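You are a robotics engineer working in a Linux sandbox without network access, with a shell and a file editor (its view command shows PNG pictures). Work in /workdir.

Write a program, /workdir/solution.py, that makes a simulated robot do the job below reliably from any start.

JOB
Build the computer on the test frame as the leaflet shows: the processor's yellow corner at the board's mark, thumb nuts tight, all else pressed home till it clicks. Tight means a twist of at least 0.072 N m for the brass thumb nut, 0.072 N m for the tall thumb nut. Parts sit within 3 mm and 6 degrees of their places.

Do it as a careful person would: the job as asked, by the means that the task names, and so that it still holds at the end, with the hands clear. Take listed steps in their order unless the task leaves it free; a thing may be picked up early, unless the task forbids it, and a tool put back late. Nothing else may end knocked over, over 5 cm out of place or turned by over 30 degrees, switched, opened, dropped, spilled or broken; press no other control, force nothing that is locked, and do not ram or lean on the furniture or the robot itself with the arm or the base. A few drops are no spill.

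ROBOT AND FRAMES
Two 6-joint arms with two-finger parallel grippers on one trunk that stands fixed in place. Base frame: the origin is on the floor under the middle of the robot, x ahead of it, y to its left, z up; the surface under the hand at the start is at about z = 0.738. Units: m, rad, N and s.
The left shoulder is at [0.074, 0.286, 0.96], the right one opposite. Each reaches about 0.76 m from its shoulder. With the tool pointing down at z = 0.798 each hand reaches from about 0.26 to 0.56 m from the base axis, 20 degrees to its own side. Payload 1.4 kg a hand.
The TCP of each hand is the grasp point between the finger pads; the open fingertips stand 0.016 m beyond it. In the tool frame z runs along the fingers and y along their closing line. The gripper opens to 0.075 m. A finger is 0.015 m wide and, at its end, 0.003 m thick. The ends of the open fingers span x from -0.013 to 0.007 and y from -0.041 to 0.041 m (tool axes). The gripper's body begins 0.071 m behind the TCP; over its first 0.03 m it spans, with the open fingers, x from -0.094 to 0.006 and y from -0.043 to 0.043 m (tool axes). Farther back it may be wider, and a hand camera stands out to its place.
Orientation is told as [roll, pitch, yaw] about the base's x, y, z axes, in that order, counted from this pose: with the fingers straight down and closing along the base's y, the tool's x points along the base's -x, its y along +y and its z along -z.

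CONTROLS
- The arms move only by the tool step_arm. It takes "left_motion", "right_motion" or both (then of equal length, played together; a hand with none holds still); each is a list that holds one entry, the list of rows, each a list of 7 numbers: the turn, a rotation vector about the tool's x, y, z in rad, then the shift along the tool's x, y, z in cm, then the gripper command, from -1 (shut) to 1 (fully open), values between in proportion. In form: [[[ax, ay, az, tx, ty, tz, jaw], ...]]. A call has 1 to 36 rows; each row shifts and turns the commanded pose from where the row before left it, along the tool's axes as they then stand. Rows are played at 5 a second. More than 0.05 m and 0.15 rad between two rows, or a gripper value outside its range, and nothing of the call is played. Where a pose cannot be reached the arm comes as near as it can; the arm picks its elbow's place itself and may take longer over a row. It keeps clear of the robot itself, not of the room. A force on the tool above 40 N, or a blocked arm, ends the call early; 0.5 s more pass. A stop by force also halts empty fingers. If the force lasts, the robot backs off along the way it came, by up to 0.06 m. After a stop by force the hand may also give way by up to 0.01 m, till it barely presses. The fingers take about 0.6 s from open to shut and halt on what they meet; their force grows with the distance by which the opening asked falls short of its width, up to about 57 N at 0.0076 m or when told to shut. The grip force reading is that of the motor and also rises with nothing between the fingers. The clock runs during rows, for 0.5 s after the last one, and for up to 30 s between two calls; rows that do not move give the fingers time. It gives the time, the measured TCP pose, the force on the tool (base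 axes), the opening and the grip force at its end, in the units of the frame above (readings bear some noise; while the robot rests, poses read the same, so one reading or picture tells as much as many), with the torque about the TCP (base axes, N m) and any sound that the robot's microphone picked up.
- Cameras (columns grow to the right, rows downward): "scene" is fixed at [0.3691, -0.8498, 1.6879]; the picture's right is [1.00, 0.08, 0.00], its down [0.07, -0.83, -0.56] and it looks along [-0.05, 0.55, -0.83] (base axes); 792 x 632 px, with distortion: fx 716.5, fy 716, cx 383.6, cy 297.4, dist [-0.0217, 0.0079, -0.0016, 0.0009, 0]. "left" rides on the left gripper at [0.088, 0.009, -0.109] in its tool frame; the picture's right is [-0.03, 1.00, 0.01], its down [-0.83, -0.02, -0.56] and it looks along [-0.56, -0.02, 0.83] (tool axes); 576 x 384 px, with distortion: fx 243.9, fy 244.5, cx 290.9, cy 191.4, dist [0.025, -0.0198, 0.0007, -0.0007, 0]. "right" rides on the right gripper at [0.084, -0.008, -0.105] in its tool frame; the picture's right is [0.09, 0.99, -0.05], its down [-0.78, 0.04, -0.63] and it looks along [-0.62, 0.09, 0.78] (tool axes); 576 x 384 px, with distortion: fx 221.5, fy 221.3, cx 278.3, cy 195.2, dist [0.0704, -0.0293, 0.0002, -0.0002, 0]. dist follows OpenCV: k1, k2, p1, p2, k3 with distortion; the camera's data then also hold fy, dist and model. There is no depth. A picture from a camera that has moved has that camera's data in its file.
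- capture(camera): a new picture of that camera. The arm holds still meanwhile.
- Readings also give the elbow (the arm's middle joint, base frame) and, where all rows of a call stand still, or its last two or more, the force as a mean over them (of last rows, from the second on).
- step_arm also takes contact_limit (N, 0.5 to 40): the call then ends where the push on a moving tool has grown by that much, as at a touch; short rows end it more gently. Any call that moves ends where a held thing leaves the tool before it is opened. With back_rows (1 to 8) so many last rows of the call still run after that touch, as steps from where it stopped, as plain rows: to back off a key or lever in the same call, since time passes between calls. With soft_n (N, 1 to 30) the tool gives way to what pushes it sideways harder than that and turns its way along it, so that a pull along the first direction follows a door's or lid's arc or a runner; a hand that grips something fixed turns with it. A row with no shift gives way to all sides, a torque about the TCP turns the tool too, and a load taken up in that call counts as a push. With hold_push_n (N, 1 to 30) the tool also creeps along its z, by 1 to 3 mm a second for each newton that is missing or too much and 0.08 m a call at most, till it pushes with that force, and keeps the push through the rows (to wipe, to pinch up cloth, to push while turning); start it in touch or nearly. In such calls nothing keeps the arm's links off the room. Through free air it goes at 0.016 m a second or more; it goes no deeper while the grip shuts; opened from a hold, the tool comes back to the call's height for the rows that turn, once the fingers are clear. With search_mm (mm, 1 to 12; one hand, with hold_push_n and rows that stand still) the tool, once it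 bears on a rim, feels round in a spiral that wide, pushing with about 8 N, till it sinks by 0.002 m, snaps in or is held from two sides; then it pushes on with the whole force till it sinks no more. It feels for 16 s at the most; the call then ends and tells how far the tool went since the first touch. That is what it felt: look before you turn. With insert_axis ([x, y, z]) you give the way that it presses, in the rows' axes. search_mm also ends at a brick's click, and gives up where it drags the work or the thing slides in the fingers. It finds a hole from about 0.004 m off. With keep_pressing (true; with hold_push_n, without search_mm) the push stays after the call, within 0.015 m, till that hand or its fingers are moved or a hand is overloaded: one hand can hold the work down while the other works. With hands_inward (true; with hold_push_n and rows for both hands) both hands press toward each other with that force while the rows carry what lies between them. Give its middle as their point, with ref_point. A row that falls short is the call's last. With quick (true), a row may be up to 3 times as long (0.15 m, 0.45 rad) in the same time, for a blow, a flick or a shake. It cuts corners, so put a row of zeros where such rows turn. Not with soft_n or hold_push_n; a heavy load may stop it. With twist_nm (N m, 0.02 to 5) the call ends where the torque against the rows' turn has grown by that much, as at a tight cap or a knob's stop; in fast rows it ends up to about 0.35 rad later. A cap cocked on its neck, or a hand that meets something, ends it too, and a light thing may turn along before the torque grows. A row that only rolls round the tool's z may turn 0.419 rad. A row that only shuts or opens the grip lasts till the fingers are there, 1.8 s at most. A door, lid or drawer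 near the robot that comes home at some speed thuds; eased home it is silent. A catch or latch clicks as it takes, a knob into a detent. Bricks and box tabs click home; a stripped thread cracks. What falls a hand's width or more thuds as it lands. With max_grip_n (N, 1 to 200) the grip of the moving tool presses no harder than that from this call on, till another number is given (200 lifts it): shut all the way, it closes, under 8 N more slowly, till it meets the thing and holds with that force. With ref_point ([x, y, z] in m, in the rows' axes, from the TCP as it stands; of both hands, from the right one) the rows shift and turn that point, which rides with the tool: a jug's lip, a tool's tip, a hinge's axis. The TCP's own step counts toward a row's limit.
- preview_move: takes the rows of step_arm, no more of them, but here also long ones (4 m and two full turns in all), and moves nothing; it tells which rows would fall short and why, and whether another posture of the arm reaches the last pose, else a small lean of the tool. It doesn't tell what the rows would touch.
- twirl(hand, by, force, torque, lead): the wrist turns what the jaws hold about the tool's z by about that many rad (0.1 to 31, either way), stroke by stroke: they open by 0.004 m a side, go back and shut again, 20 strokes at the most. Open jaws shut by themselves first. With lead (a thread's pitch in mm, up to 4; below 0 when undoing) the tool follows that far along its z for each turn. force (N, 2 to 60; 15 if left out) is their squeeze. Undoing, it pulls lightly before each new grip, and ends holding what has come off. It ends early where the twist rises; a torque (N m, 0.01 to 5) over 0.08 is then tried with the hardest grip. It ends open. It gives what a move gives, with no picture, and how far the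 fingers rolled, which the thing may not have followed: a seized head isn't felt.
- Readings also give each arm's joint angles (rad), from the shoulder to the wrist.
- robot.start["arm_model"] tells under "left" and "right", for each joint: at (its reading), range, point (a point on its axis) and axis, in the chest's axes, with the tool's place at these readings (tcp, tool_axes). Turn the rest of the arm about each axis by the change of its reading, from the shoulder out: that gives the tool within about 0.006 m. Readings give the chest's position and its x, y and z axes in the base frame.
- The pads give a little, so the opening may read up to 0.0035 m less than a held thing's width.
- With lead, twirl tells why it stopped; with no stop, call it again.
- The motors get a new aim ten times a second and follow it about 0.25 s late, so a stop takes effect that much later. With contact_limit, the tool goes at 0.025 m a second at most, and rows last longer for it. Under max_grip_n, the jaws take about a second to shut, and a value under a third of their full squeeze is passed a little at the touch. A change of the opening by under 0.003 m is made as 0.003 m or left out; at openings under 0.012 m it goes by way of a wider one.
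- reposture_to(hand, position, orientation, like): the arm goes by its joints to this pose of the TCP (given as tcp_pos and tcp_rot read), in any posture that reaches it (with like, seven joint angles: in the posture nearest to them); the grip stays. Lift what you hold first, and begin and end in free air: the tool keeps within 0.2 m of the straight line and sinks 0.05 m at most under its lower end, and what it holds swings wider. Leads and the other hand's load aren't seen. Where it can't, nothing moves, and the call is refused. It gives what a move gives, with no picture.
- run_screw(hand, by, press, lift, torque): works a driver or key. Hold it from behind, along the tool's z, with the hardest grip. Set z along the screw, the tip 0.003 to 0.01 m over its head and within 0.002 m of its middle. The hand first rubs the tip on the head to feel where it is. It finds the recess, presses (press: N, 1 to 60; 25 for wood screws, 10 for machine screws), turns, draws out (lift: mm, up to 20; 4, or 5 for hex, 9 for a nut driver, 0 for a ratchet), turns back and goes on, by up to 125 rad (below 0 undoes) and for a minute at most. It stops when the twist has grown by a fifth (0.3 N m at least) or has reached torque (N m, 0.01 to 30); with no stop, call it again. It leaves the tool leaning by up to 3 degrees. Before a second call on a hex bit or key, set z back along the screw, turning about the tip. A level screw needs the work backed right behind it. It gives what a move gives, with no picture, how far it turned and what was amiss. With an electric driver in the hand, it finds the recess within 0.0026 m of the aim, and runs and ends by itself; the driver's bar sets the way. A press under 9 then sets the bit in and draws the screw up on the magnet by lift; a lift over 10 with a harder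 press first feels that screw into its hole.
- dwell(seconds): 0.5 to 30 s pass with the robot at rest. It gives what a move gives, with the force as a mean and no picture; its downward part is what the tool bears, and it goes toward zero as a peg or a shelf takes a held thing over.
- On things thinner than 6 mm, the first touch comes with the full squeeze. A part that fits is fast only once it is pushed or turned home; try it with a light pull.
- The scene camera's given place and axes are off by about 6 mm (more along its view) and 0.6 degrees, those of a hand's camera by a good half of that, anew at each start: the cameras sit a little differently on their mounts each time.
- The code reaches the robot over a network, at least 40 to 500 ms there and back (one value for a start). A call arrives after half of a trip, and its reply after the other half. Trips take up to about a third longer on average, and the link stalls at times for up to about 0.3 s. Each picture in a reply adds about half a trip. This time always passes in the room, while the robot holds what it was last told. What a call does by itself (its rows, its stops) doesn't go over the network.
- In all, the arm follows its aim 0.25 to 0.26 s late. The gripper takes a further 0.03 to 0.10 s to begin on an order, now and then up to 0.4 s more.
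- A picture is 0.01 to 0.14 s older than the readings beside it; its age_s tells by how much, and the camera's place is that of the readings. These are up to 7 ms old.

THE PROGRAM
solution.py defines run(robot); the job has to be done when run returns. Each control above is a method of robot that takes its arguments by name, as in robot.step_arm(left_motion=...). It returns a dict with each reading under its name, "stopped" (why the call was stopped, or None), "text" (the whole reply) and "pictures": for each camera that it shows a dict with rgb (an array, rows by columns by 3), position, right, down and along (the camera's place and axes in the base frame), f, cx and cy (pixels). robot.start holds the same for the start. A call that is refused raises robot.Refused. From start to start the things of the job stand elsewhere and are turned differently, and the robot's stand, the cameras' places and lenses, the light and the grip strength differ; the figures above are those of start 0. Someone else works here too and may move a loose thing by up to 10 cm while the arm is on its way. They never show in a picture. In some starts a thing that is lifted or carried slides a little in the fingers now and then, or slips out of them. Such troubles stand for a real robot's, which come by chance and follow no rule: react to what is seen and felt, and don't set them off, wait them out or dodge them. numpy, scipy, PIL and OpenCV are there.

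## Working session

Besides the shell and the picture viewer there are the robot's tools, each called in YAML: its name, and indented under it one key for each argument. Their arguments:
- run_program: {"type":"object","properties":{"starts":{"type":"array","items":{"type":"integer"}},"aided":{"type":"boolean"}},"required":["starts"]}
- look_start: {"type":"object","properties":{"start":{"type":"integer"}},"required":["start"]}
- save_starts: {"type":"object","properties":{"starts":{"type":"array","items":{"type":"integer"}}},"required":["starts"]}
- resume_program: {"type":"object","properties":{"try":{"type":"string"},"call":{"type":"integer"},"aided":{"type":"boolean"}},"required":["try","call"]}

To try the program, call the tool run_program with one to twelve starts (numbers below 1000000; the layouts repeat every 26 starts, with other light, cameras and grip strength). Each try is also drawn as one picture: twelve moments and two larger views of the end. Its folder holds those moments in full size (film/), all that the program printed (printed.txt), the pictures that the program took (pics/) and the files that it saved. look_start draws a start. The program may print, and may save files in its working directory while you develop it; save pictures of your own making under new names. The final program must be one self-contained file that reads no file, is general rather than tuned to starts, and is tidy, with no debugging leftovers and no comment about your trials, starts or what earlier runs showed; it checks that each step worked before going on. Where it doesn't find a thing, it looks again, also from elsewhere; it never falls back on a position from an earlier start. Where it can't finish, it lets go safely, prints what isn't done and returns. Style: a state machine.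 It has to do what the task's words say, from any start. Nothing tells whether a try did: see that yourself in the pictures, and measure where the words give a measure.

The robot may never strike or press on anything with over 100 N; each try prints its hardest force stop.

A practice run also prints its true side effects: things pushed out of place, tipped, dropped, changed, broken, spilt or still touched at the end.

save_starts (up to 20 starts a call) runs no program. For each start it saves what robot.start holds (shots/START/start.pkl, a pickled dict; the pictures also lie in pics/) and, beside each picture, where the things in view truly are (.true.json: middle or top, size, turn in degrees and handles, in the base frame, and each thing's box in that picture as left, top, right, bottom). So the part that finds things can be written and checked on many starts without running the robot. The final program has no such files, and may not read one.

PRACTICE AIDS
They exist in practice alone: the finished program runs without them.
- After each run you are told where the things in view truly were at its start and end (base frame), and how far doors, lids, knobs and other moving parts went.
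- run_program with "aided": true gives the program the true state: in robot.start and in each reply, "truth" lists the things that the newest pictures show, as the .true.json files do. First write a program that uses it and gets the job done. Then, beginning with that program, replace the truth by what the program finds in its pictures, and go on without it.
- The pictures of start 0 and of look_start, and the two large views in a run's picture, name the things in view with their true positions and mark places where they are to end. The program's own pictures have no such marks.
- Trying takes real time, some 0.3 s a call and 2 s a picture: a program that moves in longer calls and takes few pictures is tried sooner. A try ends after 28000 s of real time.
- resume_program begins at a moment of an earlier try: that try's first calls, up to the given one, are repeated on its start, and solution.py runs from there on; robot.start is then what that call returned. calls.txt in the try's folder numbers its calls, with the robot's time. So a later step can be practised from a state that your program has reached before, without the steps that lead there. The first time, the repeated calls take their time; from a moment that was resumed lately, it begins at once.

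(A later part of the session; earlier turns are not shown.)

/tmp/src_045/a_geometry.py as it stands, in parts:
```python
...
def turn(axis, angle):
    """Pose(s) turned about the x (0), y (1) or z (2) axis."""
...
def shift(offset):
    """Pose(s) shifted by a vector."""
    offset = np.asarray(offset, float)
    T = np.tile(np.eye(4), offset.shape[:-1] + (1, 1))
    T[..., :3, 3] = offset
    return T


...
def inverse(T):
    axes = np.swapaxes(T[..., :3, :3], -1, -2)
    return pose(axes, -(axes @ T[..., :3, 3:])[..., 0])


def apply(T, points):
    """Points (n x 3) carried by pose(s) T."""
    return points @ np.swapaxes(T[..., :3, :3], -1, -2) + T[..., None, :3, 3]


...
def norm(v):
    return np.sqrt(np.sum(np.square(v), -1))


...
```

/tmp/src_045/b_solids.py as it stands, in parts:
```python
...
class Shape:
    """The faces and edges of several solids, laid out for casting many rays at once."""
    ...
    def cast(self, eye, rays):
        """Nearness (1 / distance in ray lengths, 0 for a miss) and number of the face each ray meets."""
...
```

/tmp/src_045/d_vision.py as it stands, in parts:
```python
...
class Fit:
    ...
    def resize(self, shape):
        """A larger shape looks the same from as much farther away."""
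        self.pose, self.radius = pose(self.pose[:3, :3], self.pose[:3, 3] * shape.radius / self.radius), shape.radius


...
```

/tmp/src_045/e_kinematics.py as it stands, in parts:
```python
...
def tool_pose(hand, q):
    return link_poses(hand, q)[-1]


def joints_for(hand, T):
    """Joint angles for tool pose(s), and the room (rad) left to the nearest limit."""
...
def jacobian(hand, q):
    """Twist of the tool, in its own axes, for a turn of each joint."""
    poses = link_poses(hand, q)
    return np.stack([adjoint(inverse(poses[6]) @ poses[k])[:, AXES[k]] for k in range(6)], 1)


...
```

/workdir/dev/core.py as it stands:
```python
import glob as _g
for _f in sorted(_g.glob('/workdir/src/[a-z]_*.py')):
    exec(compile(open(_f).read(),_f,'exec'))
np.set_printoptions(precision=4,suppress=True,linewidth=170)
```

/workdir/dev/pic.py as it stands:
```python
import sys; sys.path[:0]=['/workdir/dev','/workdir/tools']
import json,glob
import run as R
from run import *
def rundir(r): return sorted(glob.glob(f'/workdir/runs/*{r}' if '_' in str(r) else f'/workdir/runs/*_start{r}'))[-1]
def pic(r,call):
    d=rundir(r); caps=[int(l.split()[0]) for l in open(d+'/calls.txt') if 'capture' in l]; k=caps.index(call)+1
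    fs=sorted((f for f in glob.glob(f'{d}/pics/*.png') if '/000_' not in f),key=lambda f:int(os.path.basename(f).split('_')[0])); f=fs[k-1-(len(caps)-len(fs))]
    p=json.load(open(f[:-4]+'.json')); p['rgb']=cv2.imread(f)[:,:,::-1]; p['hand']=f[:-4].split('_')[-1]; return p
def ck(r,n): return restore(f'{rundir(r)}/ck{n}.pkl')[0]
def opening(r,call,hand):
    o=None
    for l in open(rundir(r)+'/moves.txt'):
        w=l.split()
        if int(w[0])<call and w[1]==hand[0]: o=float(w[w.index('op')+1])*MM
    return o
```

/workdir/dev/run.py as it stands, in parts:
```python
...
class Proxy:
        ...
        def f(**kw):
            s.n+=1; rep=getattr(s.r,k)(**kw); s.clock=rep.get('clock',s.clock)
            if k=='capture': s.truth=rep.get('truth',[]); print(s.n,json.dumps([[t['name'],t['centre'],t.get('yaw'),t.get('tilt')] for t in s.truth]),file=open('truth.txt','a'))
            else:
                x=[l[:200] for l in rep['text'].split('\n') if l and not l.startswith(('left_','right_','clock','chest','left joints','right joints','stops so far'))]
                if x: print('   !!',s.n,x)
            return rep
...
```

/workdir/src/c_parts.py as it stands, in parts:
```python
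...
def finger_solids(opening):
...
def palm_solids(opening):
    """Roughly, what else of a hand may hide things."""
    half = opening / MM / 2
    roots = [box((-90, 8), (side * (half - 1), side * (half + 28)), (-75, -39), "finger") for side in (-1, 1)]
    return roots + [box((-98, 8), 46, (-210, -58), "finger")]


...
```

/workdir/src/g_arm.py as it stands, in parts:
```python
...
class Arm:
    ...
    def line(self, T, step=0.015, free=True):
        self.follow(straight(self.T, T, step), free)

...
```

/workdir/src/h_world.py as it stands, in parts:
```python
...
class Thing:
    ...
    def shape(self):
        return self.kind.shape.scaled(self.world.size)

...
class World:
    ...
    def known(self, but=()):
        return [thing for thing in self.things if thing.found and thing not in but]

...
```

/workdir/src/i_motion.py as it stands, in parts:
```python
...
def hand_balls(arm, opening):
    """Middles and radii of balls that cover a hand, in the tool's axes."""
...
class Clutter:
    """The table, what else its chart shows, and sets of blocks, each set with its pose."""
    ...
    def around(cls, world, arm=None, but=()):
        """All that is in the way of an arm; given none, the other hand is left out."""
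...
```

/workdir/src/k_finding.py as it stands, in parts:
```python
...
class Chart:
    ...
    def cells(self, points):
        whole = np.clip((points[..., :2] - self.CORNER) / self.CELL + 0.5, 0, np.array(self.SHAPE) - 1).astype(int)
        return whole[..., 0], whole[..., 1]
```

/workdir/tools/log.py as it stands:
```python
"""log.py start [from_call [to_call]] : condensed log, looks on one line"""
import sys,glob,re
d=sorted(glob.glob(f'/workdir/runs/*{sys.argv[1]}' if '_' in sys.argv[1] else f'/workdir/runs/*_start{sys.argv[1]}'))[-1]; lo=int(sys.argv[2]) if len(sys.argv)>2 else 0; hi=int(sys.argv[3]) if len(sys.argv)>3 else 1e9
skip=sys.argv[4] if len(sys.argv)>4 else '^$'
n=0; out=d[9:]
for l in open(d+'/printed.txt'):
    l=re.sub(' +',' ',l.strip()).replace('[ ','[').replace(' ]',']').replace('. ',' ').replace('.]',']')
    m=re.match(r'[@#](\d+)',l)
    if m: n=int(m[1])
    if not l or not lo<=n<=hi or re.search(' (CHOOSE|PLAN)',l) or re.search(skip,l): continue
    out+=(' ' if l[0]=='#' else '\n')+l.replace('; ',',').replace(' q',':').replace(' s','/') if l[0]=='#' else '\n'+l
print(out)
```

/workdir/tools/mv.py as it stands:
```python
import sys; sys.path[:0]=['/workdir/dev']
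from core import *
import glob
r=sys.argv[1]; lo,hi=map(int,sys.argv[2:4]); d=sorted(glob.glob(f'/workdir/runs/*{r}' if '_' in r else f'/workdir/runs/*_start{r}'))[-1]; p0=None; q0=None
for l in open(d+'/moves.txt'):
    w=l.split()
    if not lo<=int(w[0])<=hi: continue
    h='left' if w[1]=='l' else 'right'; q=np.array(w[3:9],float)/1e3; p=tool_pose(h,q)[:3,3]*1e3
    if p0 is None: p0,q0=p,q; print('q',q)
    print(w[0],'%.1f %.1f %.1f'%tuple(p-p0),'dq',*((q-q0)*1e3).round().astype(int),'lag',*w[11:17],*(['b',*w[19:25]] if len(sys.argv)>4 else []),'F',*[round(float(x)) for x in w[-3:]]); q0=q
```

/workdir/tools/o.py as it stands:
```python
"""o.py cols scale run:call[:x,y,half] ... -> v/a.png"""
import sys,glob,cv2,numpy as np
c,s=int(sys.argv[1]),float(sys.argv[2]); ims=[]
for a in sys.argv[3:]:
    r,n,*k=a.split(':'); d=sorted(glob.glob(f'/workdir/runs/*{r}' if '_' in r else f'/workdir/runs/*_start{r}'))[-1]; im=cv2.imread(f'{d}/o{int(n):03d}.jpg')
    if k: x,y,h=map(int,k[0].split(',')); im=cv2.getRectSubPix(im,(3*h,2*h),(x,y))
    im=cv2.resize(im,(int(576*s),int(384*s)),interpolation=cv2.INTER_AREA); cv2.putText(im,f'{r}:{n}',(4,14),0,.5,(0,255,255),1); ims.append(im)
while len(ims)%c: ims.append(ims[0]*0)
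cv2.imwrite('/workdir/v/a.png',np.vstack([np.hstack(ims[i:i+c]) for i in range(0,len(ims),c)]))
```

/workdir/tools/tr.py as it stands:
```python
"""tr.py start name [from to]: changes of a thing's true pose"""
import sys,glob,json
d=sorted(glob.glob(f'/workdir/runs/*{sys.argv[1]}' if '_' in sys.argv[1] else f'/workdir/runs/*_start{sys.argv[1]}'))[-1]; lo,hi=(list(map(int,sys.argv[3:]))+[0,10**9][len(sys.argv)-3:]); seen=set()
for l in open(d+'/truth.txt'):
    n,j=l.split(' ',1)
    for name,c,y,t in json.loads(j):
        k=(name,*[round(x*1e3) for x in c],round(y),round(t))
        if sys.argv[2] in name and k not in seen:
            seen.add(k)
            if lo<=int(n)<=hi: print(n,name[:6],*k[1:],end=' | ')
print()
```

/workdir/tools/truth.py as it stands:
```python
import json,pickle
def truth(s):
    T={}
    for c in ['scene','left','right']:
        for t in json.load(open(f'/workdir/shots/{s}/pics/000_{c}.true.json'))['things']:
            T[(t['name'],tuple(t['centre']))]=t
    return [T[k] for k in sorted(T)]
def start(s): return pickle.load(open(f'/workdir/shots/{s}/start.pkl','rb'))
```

```bash
cd /workdir && sed -i 's/b,_=ck/b=ck/' /tmp/cover.py && python /tmp/cover.py '[]' && python /tmp/cover.py '[(70,.27,-8,0,-100),(80,.24,-10,0,20),(25,.27,-8,0,100)]' | grep -v '^0.[5-8]'
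```

```text
[0.2  0.31 0.21 0.12 0.36 0.21 0.18 0.33 0.29 0.16] [ 82. 100. 100. 100. 100. 100.  91. 100.  69.  59.]
[0.17 0.29 0.18 0.08 0.35 0.18 0.15 0.31 0.27 0.13] [ 82. 100. 100. 100. 100.  89. 100. 100. 100.  53.]
0.80  0  0  0  0  0  0  0  0  0  0  0  0  0  0  0  0  0  0  0  0  0  0  0  0  0  0  0  0  0
0.75  0  0  0  0  0  0  0  0  0  0  0  0  0  0  0  0  0  0  0  0  0  0  0  0  0  0  0  0  0
0.70  0  0  0  0  0  1  0  2  2  2  2  2  0  0  0  1  1  1  1  2  2  1  0  1  1  1  0  0  0
0.65  0  0  0  1  2  1  1  2  2  2  3  2  1  2  2  2  2  1  1  3  3  3  3  2  2  2  2  0  0
0.60  1  1  3  3  2  3  3  4  5  6  4  4  3  4  3  3  3  3  2  4  3  3  4  3  2  3  1  0  1
0.55  0  1  3  3  3  4  3  6  7  8  8  6  6  5  4  4  5  5  4  4  3  3  3  3  3  4  3  2  1
0.50  1  2  3  3  3  5  4  6  8  9  9  5  7  6  5  8  6  4  5  4  4  4  4  4  5  3  3  2  1
0.45  1  2  2  3  4  7  6  6  8  7  7  7  7  7  8  8  6  5  4  5  3  2  2  4  4  3  3  3  1
0.40  1  3  2  3  4  7  7  5  7  5  7  9  8  7  8  8  6  4  3  2  3  2  3  3  3  3  3  3  2
0.35  2  3  3  3  5  6  6  5  5  7  6  6  7  8  8  7  6  4  3  2  2  2  3  3  3  2  4  4  2
0.30  2  3  3  1  2  5  5  5  5  6  7  7  5  6  6  5  4  3  3  3  0  2  2  3  3  2  3  3  2
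0.25  0  1  1  1  2  3  3  4  5  5  6  7  5  6  6  6  4  4  4  2  0  1  2  2  3  3  3  4  2
0.20  0  0  1  1  2  3  4  4  3  3  4  5  5  6  4  4  3  4  3  2  2  1  1  2  2  3  3  2  1
0.15  1  1  1  1  1  2  3  2  2  2  4  2  2  3  4  3  3  2  2  1  2  1  1  2  2  2  3  1  1
0.10  1  1  1  1  1  2  2  2  2  2  3  2  1  1  2  3  1  2  1  1  2  2  1  1  1  2  1  1  1
0.05  1  1  1  1  1  1  1  2  2  1  1  1  1  0  2  1  1  2  1  1  2  2  2  1  0  1  1  1  1
0 [('brass ', 0), ('proces', 2), ('storag', 2)] 1 [('coolin', 2), ('memory', 2), ('memory', 1), ('networ', 1), ('storag', 2)] 2 [('brass ', 0), ('coolin', 2), ('mainbo', 0), ('networ', 2), ('storag', 2), ('tall t', 2)] 3 [('heat s', 0), ('mainbo', 2), ('memory', 2), ('networ', 2)] 5 [('brass ', 1), ('proces', 0), ('storag', 1)] 6 [('brass ', 1), ('storag', 2), ('tall t', 1)] 7 [('coolin', 0), ('fan gu', 2), ('memory', 2), ('memory', 2)] 8 [('coolin', 2), ('memory', 2), ('memory', 2), ('networ', 2), ('tall t', 2)] 9 [('fan gu', 0), ('heat s', 2), ('networ', 2)] 10 [('brass ', 1), ('brass ', 1), ('fan gu', 2), ('mainbo', 2)] 11 [('brass ', 0), ('brass ', 2), ('coolin', 2)] 12 [('fan gu', 2), ('memory', 1), ('memory', 1), ('storag', 2)] 13 [('brass ', 2), ('fan gu', 0), ('mainbo', 2)] 14 [('brass ', 2), ('proces', 2)] 15 [('memory', 1), ('memory', 0), ('tall t', 2)] 16 [('mainbo', 2), ('memory', 2), ('memory', 2), ('storag', 2)] 17 [('coolin', 1), ('storag', 1), ('tall t', 2)] 18 [('brass ', 2), ('coolin', 0), ('memory', 2), ('storag', 1)] 19 [('coolin', 2), ('mainbo', 2), ('proces', 2)] 20 [('mainbo', 2), ('memory', 0), ('memory', 0), ('networ', 0)] 21 [('coolin', 2), ('fan gu', 2), ('storag', 2), ('tall t', 2)] 22 [('memory', 2), ('memory', 2)] 23 [('coolin', 1), ('heat s', 1), ('storag', 2)] 24 [('brass ', 2), ('mainbo',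 1)] 25 [('coolin', 0), ('mainbo', 2), ('networ', 2)] [0.2  0.31 0.21 0.12 0.36 0.21 0.18 0.33 0.29 0.16 0.21 0.2  0.21] [ 82. 100. 100. 100. 100. 100.  91. 100.  69.  59. 100. 100. 100.]
[0.17 0.29 0.18 0.08 0.35 0.18 0.15 0.31 0.27 0.13 0.18 0.17 0.19] [ 82. 100. 100. 100. 100.  89. 100. 100. 100.  53. 100.  97. 100.]
0.45  1  3  3  4  5  8  7  6  8  7  7  7  7  7  8  8  6  5  4  5  4  3  3  5  4  3  3  3  1
0.40  3  6  5  6  6  9  8  5  7  5  7  9  8  7  8  8  6  5  4  3  3  3  5  5  4  4  3  3  2
0.35  5  6  6  6  7  9  8  6  5  7  6  6  7  8  8  7  6  5  4  3  4  4  5  5  4  3  4  4  2
0.30  4  5  6  4  5  8  7  7  5  6  7  7  5  6  6  5  4  4  4  4  1  4  4  4  4  3  3  3  3
0.25  2  3  4  4  5  6  5  6  6  5  6  7  5  6  6  6  4  5  5  3  1  2  4  3  4  4  3  5  3
0.20  1  3  4  4  5  6  6  6  5  4  4  5  5  6  4  4  3  4  4  3  3  2  3  3  3  4  4  4  3
0.15  2  3  4  4  4  5  5  4  4  3  4  2  2  3  4  3  3  2  3  2  3  2  2  4  4  4  5  3  3
0.10  2  2  3  4  3  5  4  4  4  3  4  2  1  1  2  3  1  2  2  2  4  4  2  2  3  4  3  3  2
0.05  2  2  2  3  3  4  3  4  4  2  2  1  1  0  2  1  1  2  1  3  4  4  3  2  2  3  3  3  3
0 [('brass ', 1)] 1 [('memory', 2), ('memory', 1), ('networ', 1)] 2 [('brass ', 0), ('mainbo', 0), ('tall t', 2)] 3 [('heat s', 0), ('mainbo', 2), ('memory', 2)] 5 [('brass ', 2), ('proces', 1)] 6 [('brass ', 2), ('tall t', 2)] 7 [('coolin', 0), ('memory', 2), ('memory', 2)] 8 [('coolin', 2), ('memory', 2), ('memory', 2)] 9 [('fan gu', 0)] 10 [('fan gu', 2)] 11 [('brass ', 1)] 12 [('fan gu', 2), ('memory', 1), ('memory', 1), ('storag', 2)] 13 [('fan gu', 0), ('mainbo', 2)] 14 [('proces', 2)] 15 [('memory', 1), ('memory', 0)] 16 [('mainbo', 2), ('memory', 2), ('memory', 2)] 17 [('storag', 2)] 18 [('coolin', 0), ('memory', 2), ('storag', 1)] 19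 [('mainbo', 2)] 20 [('mainbo', 2), ('memory', 0), ('memory', 0), ('networ', 0)] 21 [('coolin', 2)] 22 [('memory', 2), ('memory', 2)] 23 [('coolin', 2), ('heat s', 1)] 24 [('mainbo', 1)] 25 [('coolin', 0), ('mainbo', 2), ('networ', 2)] 
```

```bash
cd /workdir && cat > /tmp/cover2.py <<'EOF'
import sys; sys.path[:0]=['/workdir/dev','/workdir/tools']
from pic import *
from truth import truth
W=[ck(r,n).world for r,n in [('048_start265',50),('048_start260',50),('048_start261',50)]]
rng=np.random.default_rng(0); P=np.array([t['centre'] for s in range(26) for t in truth(s)]); P=np.vstack([P,P+rng.normal(size=P.shape)*(.04,.04,0)])
hand=Shape(finger_solids(.06)+palm_solids(.06))
def one(c):
    be,d,le,si,ro=c; out=[]
    for w in W:
        n=np.zeros(len(P))
        for arm in w.arms:
            o=np.sign(SHOULDER[arm.hand][1]); T=shift(SHOULDER[arm.hand])@turn(2,o*be*DEG)@shift((d,0,-0.01))@turn(1,-le*DEG)@turn(0,si*DEG)@turn(2,ro*DEG)@DOWN
            if joints_for(arm.hand,T)[1]<.13 or Clutter(-9,[(np.eye(4),TRUNK_BLOCKS)]).gap(T,hand_balls(arm,.06),.1)<.035: 
                if c not in SURVEY: return None
            C=T@arm.mount.T; k=apply(inverse(C),P); u=k[:,:2]/k[:,2:]*240
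            ok=(k[:,2]>0)&(abs(u[:,0])<250)&(abs(u[:,1])<160)
            eye=arm.mount.T[:3,3]; ok&=hand.cast(eye,apply(inverse(T),P)-eye)[0]<1
            n+=ok*np.minimum(.36/norm(k),1)**3
        out.append(n)
    return np.ravel(out)
C={c:one(c) for c in itertools.product(range(-45,81,15),(.2,.25,.32,.41),(-20,-10,0,12,25),(0,),(-100,-50,0,50,100))}
C={c:v for c,v in C.items() if v is not None}; print(len(C))
n=sum(one(c) for c in SURVEY); f=lambda n:np.exp(-1.3*n).sum()
for k in range(5):
    print(f(n).round(1),np.percentile(n,[0,.5,2,5]).round(2),end=' '); c=min(C,key=lambda c:f(n+C[c])); n=n+C.pop(c); print(c)
print(f(n),np.percentile(n,[0,.5,2,5]).round(2))
EOF
python /tmp/cover2.py; python tools/log.py 261 230 306; python tools/tr.py 261 brass 229
```

```text
494
83.1 [0.28 0.63 1.   1.35] (-15, 0.41, 0, 0, -100)
44.3 [0.63 0.88 1.36 1.87] (15, 0.41, 12, 0, 100)
27.4 [0.75 1.23 1.68 2.29] (-15, 0.32, 12, 0, -100)
19.1 [0.75 1.34 1.89 2.63] (15, 0.25, 12, 0, 0)
13.5 [1.05 1.44 2.2  2.9 ] (0, 0.41, 25, 0, 0)
9.460525936430159 [1.08 1.55 2.62 3.15]
runs/048_start261 #230 l mainb:70/11,test:71/47,brass:72/3
sits [3.2 6.8 -0.1 0.5 0 -0.9]
@230 t414 real463 FIND brass thumb nut
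found [401 -196 756] up [1 -0 -0] w0.40 c179
@234 t422 real469 TAKE brass thumb nut 3.1 L-45[0,0,14]= #237 l/tora:61/5,heat:58/30,proce:78/7,brass:71/3 #240 l brass:68/4 #245 l brass:79/17 #252 l brass:63/17 #254 l brass:73/3
held [-1.2 1.1 -0.3] c241
@254 t445 real485 INSERT brass thumb nut #256 l mainb:71/28,test:79/32,brass:69/2 #258 l mainb:71/3,test:81/16,brass:73/2 #261 l mainb:70/13,test:77/8,brass:72/2
peck 0.0 0.0 [-16.6 0.8 0.4 0.8 -2.9 9.5] #265 l mainb:71/40,test:80/7,brass:72/2
peck -0.0 0.0 [2.5 -9.8 -0.9 -0 1.5 9.5] #269 l mainb:71/5,test:80/8,brass:74/1 #270 r mainb:55/92,test:56/15,brass NO:16/4
peck 0.0 -0.0 [-4.6 -0.7 3.5 5.1 -11.4 10] #274 l mainb:68/96,test:82/10,brass:72/2 #275 r mainb:55/82,test:53/8,brass NO:24/19
peck 0.0 0.0 [-8.2 23.1 -2.4 -0.5 4.9 0.9] #279 l mainb:70/75,test:80/6,brass:73/2 #280 r mainb:55/73,test:51/8,brass -
peck -0.0 -0.0 [3.2 6.9 5 1.2 3 0.7] #286 l mainb:70/77,test:79/3,brass:72/1 #287 r mainb:54/70,test:54/4,brass -
peck 0.0 -0.0 [5.5 1.1 -3.3 -0.8 3.5 0.4] #292 l mainb:68/93,test:81/9,brass:71/8 #293 r mainb:56/83,test:51/5,brass NO:16/1
peck -0.1 0.4 [1.2 8 -1.4 -0.7 0.4 0.5]
@296 t501 real557 CHECK brass thumb nut #297 l mainb:73/73,test:80/4,brass NO:20/14
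sits [-5 7.1 -0.3 -0.2 -0.5 1.3] #300 l mainb:74/26,test:78/4,brass NO:14/2
sits [-6.4 6.5 0.3 -0.2 -0.7 1.5] #302 l mainb:68/29,test:79/1,brass NO:19/83
sits [-6.9 6.8 0.8 -0.2 -0.7 1.5]
check: the brass thumb nut does not sit on its seat
@302 t517 real568 RECOVER brass thumb nut #306 l mainb:75/13
@306 t524 real572 FIND brass thumb nut
found [506 -13 757] up [-0 0 1] w0.60 c18
230 brass  404 63 780 -113 0 | 232 brass  405 -219 751 -127 90 | 234 brass  382 -212 751 -128 90 | 252 brass  383 -212 751 -130 90 | 254 brass  382 -211 781 -129 90 | 256 brass  523 -19 801 -177 8 | 258 brass  525 -17 795 -176 8 | 261 brass  528 -20 790 -176 8 | 265 brass  525 -17 790 -176 7 | 269 brass  526 -20 790 -176 8 | 274 brass  514 -12 781 -176 9 | 279 brass  517 -13 781 -176 8 | 286 brass  516 -14 781 -176 8 | 292 brass  516 -19 781 -176 8 | 
```

```bash
cd /workdir && python tools/tr.py 261 mainb 60; python tools/tr.py 261 frame 60; python tools/o.py 2 0.6 048_start261:265 048_start261:270 048_start261:274 048_start261:297
```

```text
63 mainbo 605 316 760 -6 0 | 65 mainbo 605 315 789 -6 0 | 67 mainbo 505 80 813 -34 1 | 69 mainbo 505 85 803 -33 1 | 73 mainbo 504 86 785 -34 0 | 77 mainbo 504 86 784 -33 0 | 171 mainbo 504 85 784 -33 0 | 183 mainbo 505 85 784 -33 0 | 
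118 test f 504 85 763 -33 0 | 171 test f 505 85 763 -33 0 | 230 test f 505 84 763 -33 0 | 
```

View /workdir/v/a.png

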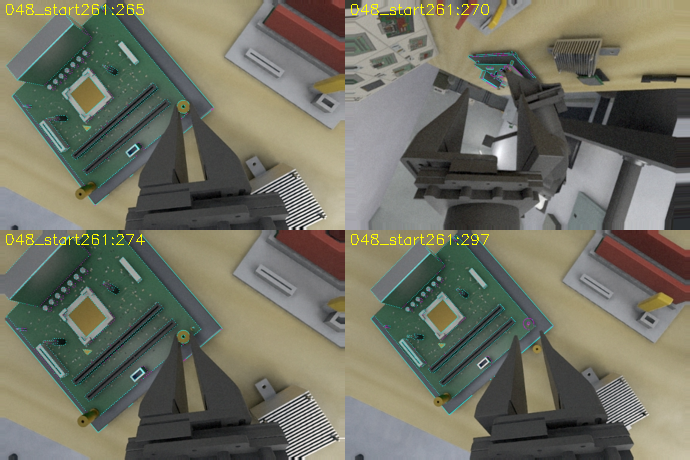

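```bash
cd /workdir && cat dev/replay.py tools/o.py; python tools/o.py 4 2 048_start261:265:305,178,50 048_start261:274:305,178,50 048_start261:292:305,178,50 048_start261:297:305,178,50
```

```text
"""replay(run, ckrun, first, last): yields (builder, arm, view, call) for each picture of a run"""
import sys; sys.path[:0]=['/workdir/dev']
from pic import *
def replay(r,ckr,n0,n1):
    b=ck(ckr,n0); w=b.world; d=rundir(r)
    for o in w.things+w.arms+b.seats+[b]:
        for k,v in DEFAULTS.items(): o.__dict__.setdefault(k,v)
    mv={int(l.split()[0]):l.split() for l in open(d+'/moves.txt')}
    for l in open(d+'/calls.txt'):
        n=int(l.split()[0])
        if not n0<n<=n1: continue
        if 'capture' in l:
            p=pic(r,n); arm=w.arms[p['hand']=='right']; arm.capture=lambda:p; yield b,arm,real_look(w,arm),n
        elif n in mv:
            m=mv[n]; arm=w.arms[m[1]=='r']; h=arm.hand; q=np.array(m[3:9],float)/1e3; T=tool_pose(h,q)@DOWN
            arm.take({'text':'',h+'_opening':float(m[m.index('op')+1])*MM,h+'_joint angles':np.insert(q*JOINT_SIGNS[h]+JOINT_ZEROS,2,0),h+'_tcp_pos':T[:3,3],h+'_tcp_rot':Rotation.from_matrix(T[:3,:3]).as_euler('xyz')})
def tw(A,B): x=to_twist(inverse(A)@B); return '(%.1f %.1f %.1f|%.1f %.1f %.1f)'%(*x[:3]/DEG,*x[3:]/MM)
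"""o.py cols scale run:call[:x,y,half] ... -> v/a.png"""
import sys,glob,cv2,numpy as np
c,s=int(sys.argv[1]),float(sys.argv[2]); ims=[]
for a in sys.argv[3:]:
    r,n,*k=a.split(':'); d=sorted(glob.glob(f'/workdir/runs/*{r}' if '_' in r else f'/workdir/runs/*_start{r}'))[-1]; im=cv2.imread(f'{d}/o{int(n):03d}.jpg')
    if k: x,y,h=map(int,k[0].split(',')); im=cv2.getRectSubPix(im,(3*h,2*h),(x,y))
    im=cv2.resize(im,(int(576*s),int(384*s)),interpolation=cv2.INTER_AREA); cv2.putText(im,f'{r}:{n}',(4,14),0,.5,(0,255,255),1); ims.append(im)
while len(ims)%c: ims.append(ims[0]*0)
cv2.imwrite('/workdir/v/a.png',np.vstack([np.hstack(ims[i:i+c]) for i in range(0,len(ims),c)]))
```

View /workdir/v/a.png

```text
read_image /workdir/v/a.png failed: ret.returncode=1, ret.stderr=b'convert: the picture is 4608x768 pixels; each side may be at most 4096\n'
```

```bash
cd /workdir && python tools/o.py 4 .5 048_start261:265:600,355,60 048_start261:274:600,355,60 048_start261:292:600,355,60 048_start261:297:600,345,60
```

```text
(no output)
```

View /workdir/v/a.png

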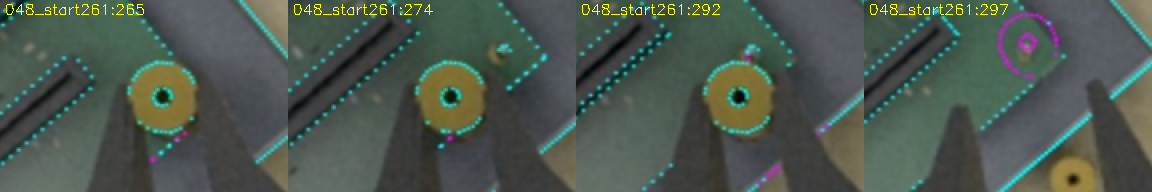

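```bash
cd /workdir && python tools/tr.py 263 frame 60; python tools/tr.py 263 brass 137; python tools/mv.py 048_start263 226 240; grep -E '^(23[0-9]) ' runs/048_start263/moves.txt | awk '{print $1,$(NF-4)}' | tr '\n' ' '; python tools/o.py 3 .6 048_start263:246 048_start263:250 048_start263:371
```

```text
134 test f 502 44 754 158 0 | 160 test f 501 45 754 158 0 | 173 test f 501 45 754 159 0 | 201 test f 501 46 754 159 0 | 246 test f 502 46 754 159 0 | 271 test f 504 46 754 158 0 | 294 test f 504 47 754 158 0 | 303 test f 505 46 754 158 0 | 325 test f 510 48 754 156 0 | 346 test f 514 47 754 155 0 | 367 test f 516 46 754 154 0 | 383 test f 521 45 754 153 0 | 
160 brass  597 86 775 -132 0 | 173 brass  597 87 774 -55 0 | 187 brass  597 87 774 34 0 | 201 brass  596 88 773 124 0 | 216 brass  596 89 773 -170 0 | 229 brass  596 89 773 -99 0 | 246 brass  598 87 773 49 0 | 271 brass  600 87 773 48 0 | 294 brass  600 88 773 43 0 | 303 brass  602 87 773 42 0 | 325 brass  607 85 773 40 0 | 346 brass  612 81 773 38 0 | 367 brass  615 79 773 37 0 | 383 brass  620 77 773 36 0 | 
q [-0.254  1.11  -0.602 -0.909 -0.579 -0.981]
226 0.0 0.0 0.0 dq 0 0 0 0 0 0 lag 5 16 -3 -8 -13 3 F -13 1 1
227 0.1 -0.6 0.6 dq -1 0 -2 1 0 2 lag 6 16 -1 -10 -13 1 F 0 0 1
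228 -11.7 -18.9 1.8 dq -253 -82 180 -193 1136 1742 lag -3 23 -33 26 9 20 F -6 4 1
230 -10.8 -20.0 3.0 dq -2 7 -19 16 5 7 lag -2 16 -13 10 3 13 F -6 5 1
231 -0.0 -2.1 -0.1 dq 253 71 -148 160 -1142 -1742 lag 9 18 -9 6 -12 -5 F -13 1 1
232 0.1 -2.8 0.8 dq -1 -1 -1 0 0 2 lag 9 19 -9 6 -12 -6 F -2 1 0
233 -11.1 -19.3 1.5 dq -250 -75 166 -177 1138 1740 lag -4 19 -28 25 8 15 F -5 4 0
234 -11.2 -19.8 1.6 dq -1 0 0 -1 0 -2 lag -3 19 -27 26 8 16 F -2 3 0
235 -0.0 -0.8 -0.9 dq 254 72 -153 166 -1136 -1730 lag 6 21 -21 16 -15 -14 F -12 0 0
236 0.1 -0.4 -1.3 dq 1 7 -14 14 -2 -8 lag 5 15 -7 2 -12 -6 F -8 1 2
237 -10.4 -19.5 3.0 dq -255 -73 148 -161 1142 1738 lag -2 14 -11 9 5 17 F 4 -1 0
238 -10.9 -19.4 2.6 dq 0 2 -4 7 0 5 lag -3 12 -7 2 5 12 F -6 5 0
239 -2.5 6.6 -4.2 dq 264 66 -128 159 -1135 -1742 lag -4 20 -23 -2 -19 -8 F 2 0 0
240 -2.5 6.6 -4.2 dq 0 0 0 0 0 0 lag 0 0 0 0 0 0 F -1 0 0
230 11.1 231 10.5 232 20.6 233 20.6 234 11.1 235 10.5 236 21.4 237 21.4 238 10.9 239 0.0 [ WARN:0@0.013] global loadsave.cpp:275 findDecoder imread_('/workdir/runs/048_start263/o250.jpg'): can't open/read file: check file path/integrity
Traceback (most recent call last):
  File "/workdir/tools/o.py", line 7, in <module>
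    im=cv2.resize(im,(int(576*s),int(384*s)),interpolation=cv2.INTER_AREA); cv2.putText(im,f'{r}:{n}',(4,14),0,.5,(0,255,255),1); ims.append(im)
cv2.error: OpenCV(4.12.0) /io/opencv/modules/imgproc/src/resize.cpp:4208: error: (-215:Assertion failed) !ssize.empty() in function 'resize'
```

```bash
cd /workdir && python tools/log.py 260 1550 1640 | cut -c1-260; python tools/tr.py 260 network 1550 1640
```

```text
runs/048_start260 #1550 r netwo:76/0
held [-0.5 0 0.2] c5414
@1550 t2688 real3178 HAND_OVER network card #1552 r netwo:52/0 #1554 l netwo:62/3 #1556 l netwo:63/3 #1561 l netwo:65/3 #1566 l netwo:75/2 #1575 l netwo:61/3 #1576 r netwo:60/3
@1576 t2721 real3207 INSERT network card #1579 l mainb:52/8,test:75/14,netwo:48/1 #1584 l mainb:58/2,test:68/23,netwo:45/1 #1587 l mainb:68/11,test:60/14,netwo:44/1
peck 0.0 0.0 [-6.7 2.6 -21.3 7.4 8.1 -0] #1593 l mainb:65/4,test:61/11,netwo:40/3
peck -0.0 0.0 [-9.1 14 -25.7 5.7 9.6 0.2] #1599 l mainb:69/2,test:61/7,netwo:46/4 #1600 r mainb:65/2,test:81/3,netwo:56/7
peck 0.0 -0.0 [-5.5 5.8 -27.4 6.9 8.4 -0.1] #1605 l mainb:67/4,test:61/9,netwo:42/3 #1606 r mainb:66/2,test:81/3,netwo:56/9
peck 0.0 0.0 [-6.5 9.3 -25.3 6.2 9.6 -0] #1612 l mainb:67/3,test:60/8,netwo:41/3 #1613 r mainb:65/2,test:81/2,netwo:56/11
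peck -0.0 -0.0 [-10 10.1 -25.3 6.2 9.5 -0.1] #1617 l mainb:70/2,test:62/13,netwo:44/2 #1618 r mainb:66/2,test:80/3,netwo:53/8
peck 0.0 -0.0 [-10.9 4.2 -24.2 7.6 7.6 -0.2] #1623 l mainb:68/2,test:63/9,netwo NO:39/1 #1624 r mainb:66/3,test:80/2,netwo:57/8
peck -0.1 0.4 [-10.4 13 -24.7 6.4 9.2 -0.2] #1630 l mainb:69/5,test:62/7,netwo:44/3 #1631 r mainb:66/5,test:80/2,netwo:56/6
peck -0.3 -0.6 [-9.9 12.8 -25.5 6.2 9.3 -0.2] #1635 l mainb:69/7,test:60/6,netwo:52/23 #1636 r mainb:66/4,test:81/2,netwo:64/3
peck 0.7 0.3 [8.1 42.9 -30.6 6.5 8.2 -0.1]
1550 networ 465 -437 772 -17 90 | 1552 networ 308 -5 897 -100 79 | 1575 networ 308 -5 897 -104 77 | 1579 networ 487 -92 809 169 2 | 1584 networ 488 -90 797 169 0 | 1587 networ 488 -88 786 169 1 | 1593 networ 489 -90 786 169 1 | 1635 networ 487 -87 786 169 0 | 
```

```bash
cd /workdir && python tools/mv.py 048_start260 1578 1600;  python tools/o.py 2 .9 048_start260:1584 048_start260:1600
```

```text
q [-0.552  0.992 -0.358 -1.224 -0.922 -0.979]
1578 0.0 0.0 0.0 dq 0 0 0 0 0 0 lag 29 31 -8 -14 15 22 F -4 2 0
1580 6.3 0.3 -9.5 dq 6 30 -14 -28 2 10 lag 36 25 -12 -3 5 21 F 1 -2 0
1581 3.0 2.1 -11.1 dq 1 0 2 16 -6 0 lag 34 25 -13 9 0 21 F 1 -1 0
1582 3.3 2.5 -10.7 dq 0 -1 -2 5 4 -1 lag 34 24 -11 3 13 22 F 1 0 0
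1583 2.4 2.8 -12.4 dq 0 1 5 -4 -1 3 lag 34 24 -16 10 5 19 F -5 2 2
1585 1.1 3.1 -23.5 dq -3 17 8 -17 9 -9 lag 29 31 3 5 15 18 F 3 0 2
1586 0.3 2.3 -25.0 dq -2 3 0 -2 0 0 lag 27 53 13 14 44 17 F 4 0 8
1588 0.3 2.5 -13.5 dq -5 -31 3 27 22 -8 lag 9 -22 -21 1 -30 22 F 1 0 -3
1589 2.0 -0.2 -19.6 dq 3 27 -14 -23 -23 7 lag 30 37 1 16 13 10 F 4 -2 3
1590 1.5 0.9 -24.4 dq -1 5 5 -3 9 -4 lag 32 50 7 31 32 15 F -1 0 5
1591 2.3 2.1 -24.8 dq 3 1 0 0 -2 -1 lag 29 55 8 25 35 15 F -3 2 6
1592 2.7 2.2 -24.3 dq 1 0 -1 0 -2 -1 lag 29 55 9 23 38 17 F -6 3 6
1594 -0.1 -5.7 -3.0 dq -16 -44 3 15 6 -5 lag 21 -8 -19 10 -13 20 F 1 0 -4
1595 1.4 1.5 -21.8 dq 15 42 -10 0 -12 2 lag 29 33 4 6 15 19 F 3 -1 3
1596 2.3 3.8 -24.6 dq 5 4 5 -7 -3 0 lag 29 50 11 21 46 19 F 3 -2 6
1597 2.3 3.8 -24.6 dq 0 0 0 0 0 0 lag 29 54 9 18 46 18 F 1 0 4
1598 -4.1 -75.9 78.4 dq 550 -245 43 814 1582 29 lag 8 15 -17 -2 6 -13 F -6 1 0
```

View /workdir/v/a.png

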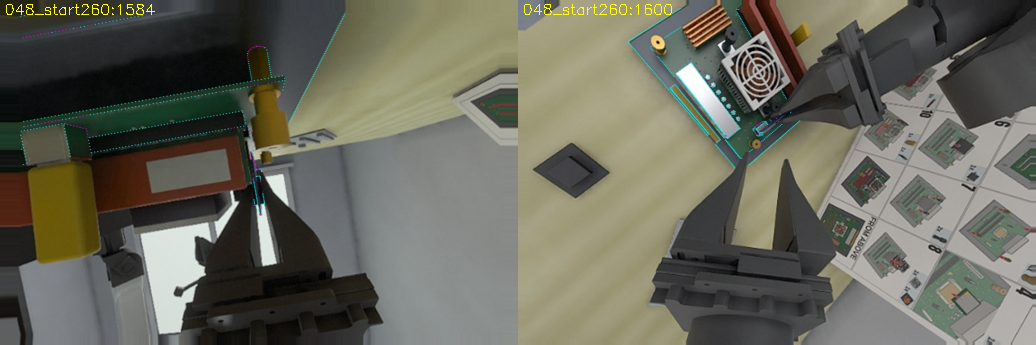

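```bash
cd /workdir && cat > tools/chart.py <<'EOF'
"""chart.py run:ck[:call] ... : chart, things and hand from above"""
import sys; sys.path[:0]=['/workdir/dev','/workdir/tools']
from pic import *
ims=[]
for a in sys.argv[1:]:
    r,n,*m=a.split(':'); b=ck(r,int(n)); w=b.world; c=w.chart; Z=5
    im=np.zeros(c.SHAPE+(3,),np.uint8); im[c.to_edge>0]=(90,160,200); im[c.to_strange<0]=(255,255,255); im=cv2.resize(im,None,fx=Z,fy=Z,interpolation=0)
    px=lambda p:(((p[...,:2]-c.CORNER)/c.CELL+.5)*Z)[...,::-1].astype(np.int32)
    for t in w.known(): cv2.polylines(im,[cv2.convexHull(px(apply(t.T,t.shape.corners)))],True,(0,100,0),1)
    for l in open(rundir(r)+'/moves.txt') if m else ():
        k=l.split()
        if k[0]==m[0]:
            arm=w.arms[k[1]=='r']; arm.q=np.array(k[3:9],float)/1e3; B=hand_balls(arm,.01); P=apply(arm.T,B[:,:3])
            for p,rr in zip(P,B[:,3]): cv2.circle(im,tuple(map(int,px(p))),int(rr*100*Z),(0,0,255),1)
            print('gap',Clutter.around(w,arm).gap(arm.T,B),'strange',(c.to_strange[c.cells(P)]-B[:,3]).min(),'camera',P[-3],w.level)
    ims.append(im[20*Z:125*Z,30*Z:190*Z][::-1,::-1])
cv2.imwrite('/workdir/v/a.png',np.hstack(ims))
EOF
python tools/chart.py 048_start260:1576:1583; ls runs/048_start260/film; python - <<'EOF'
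import cv2,glob,numpy as np
a=cv2.imread('/workdir/v/a.png'); f=sorted(glob.glob('/workdir/runs/048_start260/film/*'))
b=cv2.imread(f[8]); b=cv2.resize(b,(int(b.shape[1]*a.shape[0]/b.shape[0]),a.shape[0])); cv2.imwrite('/workdir/v/a.png',np.hstack([a,b]))
EOF
```

```text
gap 0.0004685588827002217 strange 0.08681397795677184 camera [0.5146 0.0732 0.7909] 0.7413688507614293
00_0s.png
01_58s.png
02_196s.png
03_306s.png
04_595s.png
05_924s.png
06_1273s.png
07_1569s.png
08_2147s.png
09_2643s.png
10_3424s.png
11_3726s.png
```

View /workdir/v/a.png

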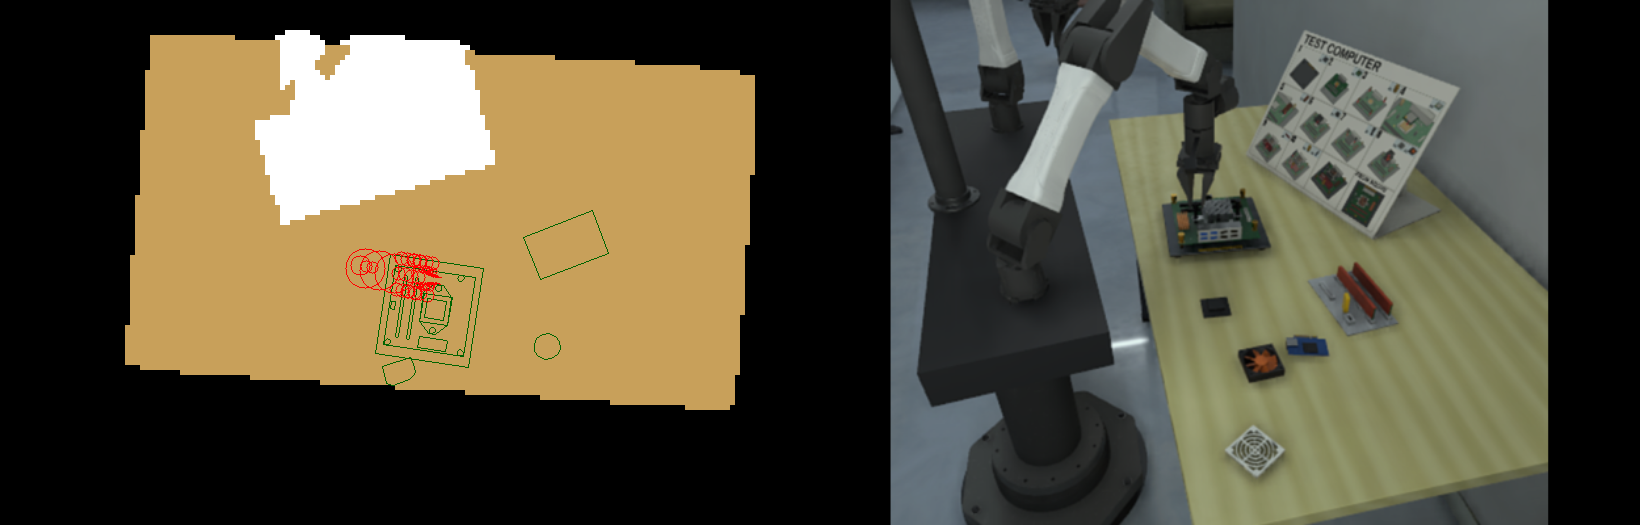

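```bash
cd /workdir && awk '$2=="l" && $1>1500 && $1<1580 {print $1,$4,$5,$6,$7,$8,$9,"lag",$12,$13,$14,$15,$16,$17,"b",$20,$21,$22,$23,$24,$25,$28,$30,$31,$32}' runs/048_start260/moves.txt; awk '$2=="l" && $1<1500 {n++; if(n%14==0) print $1,"lag",$12,$13,$14,$15,$16,$17,"b",$20,$21,$22,$23,$24,$25}' runs/048_start260/moves.txt;  awk '$2=="r" {n++; if(n%90==0) print $1,"lag",$12,$13,$14,$15,$16,$17,"b",$20,$21,$22,$23,$24,$25}' runs/048_start260/moves.txt
```

```text
1517 -196 628 -253 -300 -769 -1770 lag 18 6 6 -19 -4 23 b 4 -16 6 6 8 8 20.9 0.0 0.8 1.0
1539 946 -11 236 -271 31 -17 lag 35 -40 23 3 17 20 b 4 -16 9 1 7 8 20.9 2.9 2.4 2.8
1553 -309 449 228 -681 -1079 -7 lag 18 11 13 -36 -5 49 b 4 -16 10 4 7 8 20.9 0.8 0.3 1.4
1555 -384 449 307 -907 -1077 162 lag 19 7 9 -26 11 40 b 4 -14 10 -2 6 8 20.9 1.3 1.5 1.9
1557 -433 449 345 -1044 -1070 267 lag 21 12 7 -29 16 37 b 4 -14 7 -7 6 8 20.9 5.3 1.4 0.0
1558 -426 452 331 -1043 -1068 267 lag 29 11 0 -34 14 36 b 4 -12 4 -11 7 8 20.9 -0.1 -0.4 0.4
1559 -428 450 344 -1060 -1067 272 lag 31 13 6 -21 7 32 b 4 -11 5 -15 7 8 20.9 6.4 -0.8 0.4
1560 -427 452 337 -1046 -1070 271 lag 30 12 -7 -17 0 33 b 4 -11 3 -14 7 8 20.9 -4.0 0.3 -0.1
1562 -482 458 366 -1170 -1057 358 lag 21 17 13 -40 17 42 b 4 -10 3 -14 7 8 20.9 1.3 1.1 2.0
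1563 -475 463 374 -1187 -1056 363 lag 30 15 6 -29 15 38 b 4 -8 3 -19 7 8 20.9 -3.3 0.2 1.3
1564 -475 464 369 -1191 -1056 365 lag 30 14 -5 -28 11 38 b 4 -7 3 -20 7 8 20.9 -5.2 0.4 0.7
1565 -473 464 368 -1185 -1057 364 lag 28 14 -5 -12 5 38 b 4 -7 3 -20 7 8 20.9 -5.8 -0.3 0.5
1567 -473 464 369 -1184 -1056 365 lag 29 15 -7 -15 5 36 b 4 -7 3 -20 7 8 20.9 -2.2 0.7 0.0
1568 -472 466 364 -1179 -1060 361 lag 28 13 -2 -31 4 41 b 4 -7 3 -20 7 8 20.9 -6.0 0.8 -0.4
1569 -471 466 370 -1184 -1056 361 lag 28 13 9 -31 15 41 b 4 -7 3 -20 7 8 20.9 1.6 -1.2 0.8
1570 -471 466 369 -1185 -1055 364 lag 28 13 -8 -29 8 37 b 4 -7 3 -20 7 8 20.9 -4.5 0.4 -0.1
1571 -484 465 366 -1180 -1056 344 lag 16 -5 6 -24 7 28 b 4 -7 3 -20 7 8 20.9 6.5 -0.7 -1.9
1572 -484 464 367 -1180 -1049 347 lag 17 -4 4 -24 0 25 b 4 -7 3 -20 7 8 6.9 4.3 1.0 -0.8
1578 -552 992 -358 -1224 -922 -979 lag 29 31 -8 -14 15 22 b 4 -7 3 -20 7 8 6.7 -4.4 1.7 -0.1
94 lag 5 14 -2 -3 7 -7 b -1 1 -4 3 1 0
115 lag 3 -17 5 12 -9 -4 b -1 0 -5 1 -1 0
290 lag 4 20 9 15 -19 5 b -1 -4 1 0 2 1
315 lag -1 -2 2 -5 -2 -2 b -1 -4 1 0 2 1
335 lag -8 1 -5 0 -9 -5 b 0 -3 -1 1 3 1
352 lag -7 -2 -8 5 -3 -7 b 0 -3 -1 2 3 3
369 lag -6 -4 -7 4 -8 -2 b 0 -4 -1 2 3 4
386 lag -7 -3 -4 7 -1 -10 b 0 -4 -1 3 3 6
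402 lag -11 -20 11 -7 4 -3 b 0 -4 -1 3 3 6
457 lag -2 3 4 -7 -11 9 b 2 -6 0 4 2 3
592 lag 0 -15 15 -11 2 3 b 1 -15 13 -6 2 4
613 lag -5 4 21 -21 -8 13 b 1 -10 6 -3 -1 4
633 lag 5 -25 18 2 -3 -4 b 0 -11 5 -6 -2 5
905 lag 11 -22 9 -8 2 9 b 4 -7 6 -2 -4 6
925 lag 6 45 6 60 -21 6 b 4 -3 -6 7 1 7
949 lag 4 31 3 30 -8 3 b 4 -3 -6 7 1 7
1236 lag 17 -21 7 4 10 12 b 4 -7 -1 8 2 7
173 lag 5 -21 21 -26 -7 -8 b -1 -4 8 -9 3 -1
416 lag -2 18 22 -32 2 3 b -4 -9 18 -19 7 3
539 lag 5 -9 10 -13 -5 0 b 1 -7 14 -19 -1 -4
703 lag 8 -14 34 -30 3 -9 b -1 -14 18 -20 0 -3
828 lag -4 10 2 -4 8 7 b -1 -3 -3 0 -1 -2
1018 lag 1 10 -6 6 -5 9 b 0 -2 -1 2 -3 -1
1136 lag -6 -16 10 -11 5 4 b -1 0 -2 0 -1 -1
1258 lag 1 -21 9 -9 -6 5 b -1 -1 -2 -1 0 1
1386 lag -1 -4 -3 4 0 2 b 0 -3 -2 3 0 0
1525 lag 0 122 56 24 0 -1 b 1 -3 -4 3 -2 -1
```

```bash
cd /workdir && cat > /tmp/drift.py <<'EOF'
import sys; sys.path[:0]=['/workdir/dev']
from core import *
im=np.full((600,1300,3),255,np.uint8)
for row,h in enumerate(['left','right']):
    D=[];N=[]
    for l in open('/workdir/runs/048_start260/moves.txt'):
        w=l.split()
        if w[1]!=h[0]: continue
        q=np.array(w[3:9],float)/1e3; lag=np.array(w[11:17],float)/1e3; F=np.array(w[-3:],float); T=tool_pose(h,q); J=jacobian(h,q); R=np.kron(np.eye(2),T[:3,:3]); J=R@J
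        Kc=np.linalg.inv(J@np.diag(1/STIFFNESS)@J.T); pred=(Kc@J@lag)[3:]
        D.append(np.linalg.solve(Kc[3:,3:],pred+F)*1e3); N.append(int(w[0]))
    y0=150+300*row
    for k in (-10,-5,0,5,10): cv2.line(im,(0,y0+k*10),(1300,y0+k*10),(200,200,200))
    for n,d in zip(N,D):
        for k,c in enumerate([(0,0,255),(0,160,0),(255,0,0)]): cv2.circle(im,(int(n*.57),int(y0-np.clip(d[k],-15,15)*10)),1,c,-1)
for n in range(0,2300,200): cv2.putText(im,str(n),(int(n*.57),595),0,.4,(0,0,0))
cv2.imwrite('/workdir/v/a.png',im)
EOF
python /tmp/drift.py; sed -n 30,106p src/a_geometry.py | grep -A8 'def from_twist\|def to_twist'
```

```text
def from_twist(twist):
    """Pose from a rotation vector followed by a shift."""
    return pose(cv2.Rodrigues(np.array(twist[:3], float))[0], twist[3:])


def to_twist(T):
    return np.concatenate([Rotation.from_matrix(T[..., :3, :3]).as_rotvec(), T[..., :3, 3]], -1)


def skew(v):
    return np.array([[0, -v[2], v[1]], [v[2], 0, -v[0]], [-v[1], v[0], 0]])


def adjoint(T):
```

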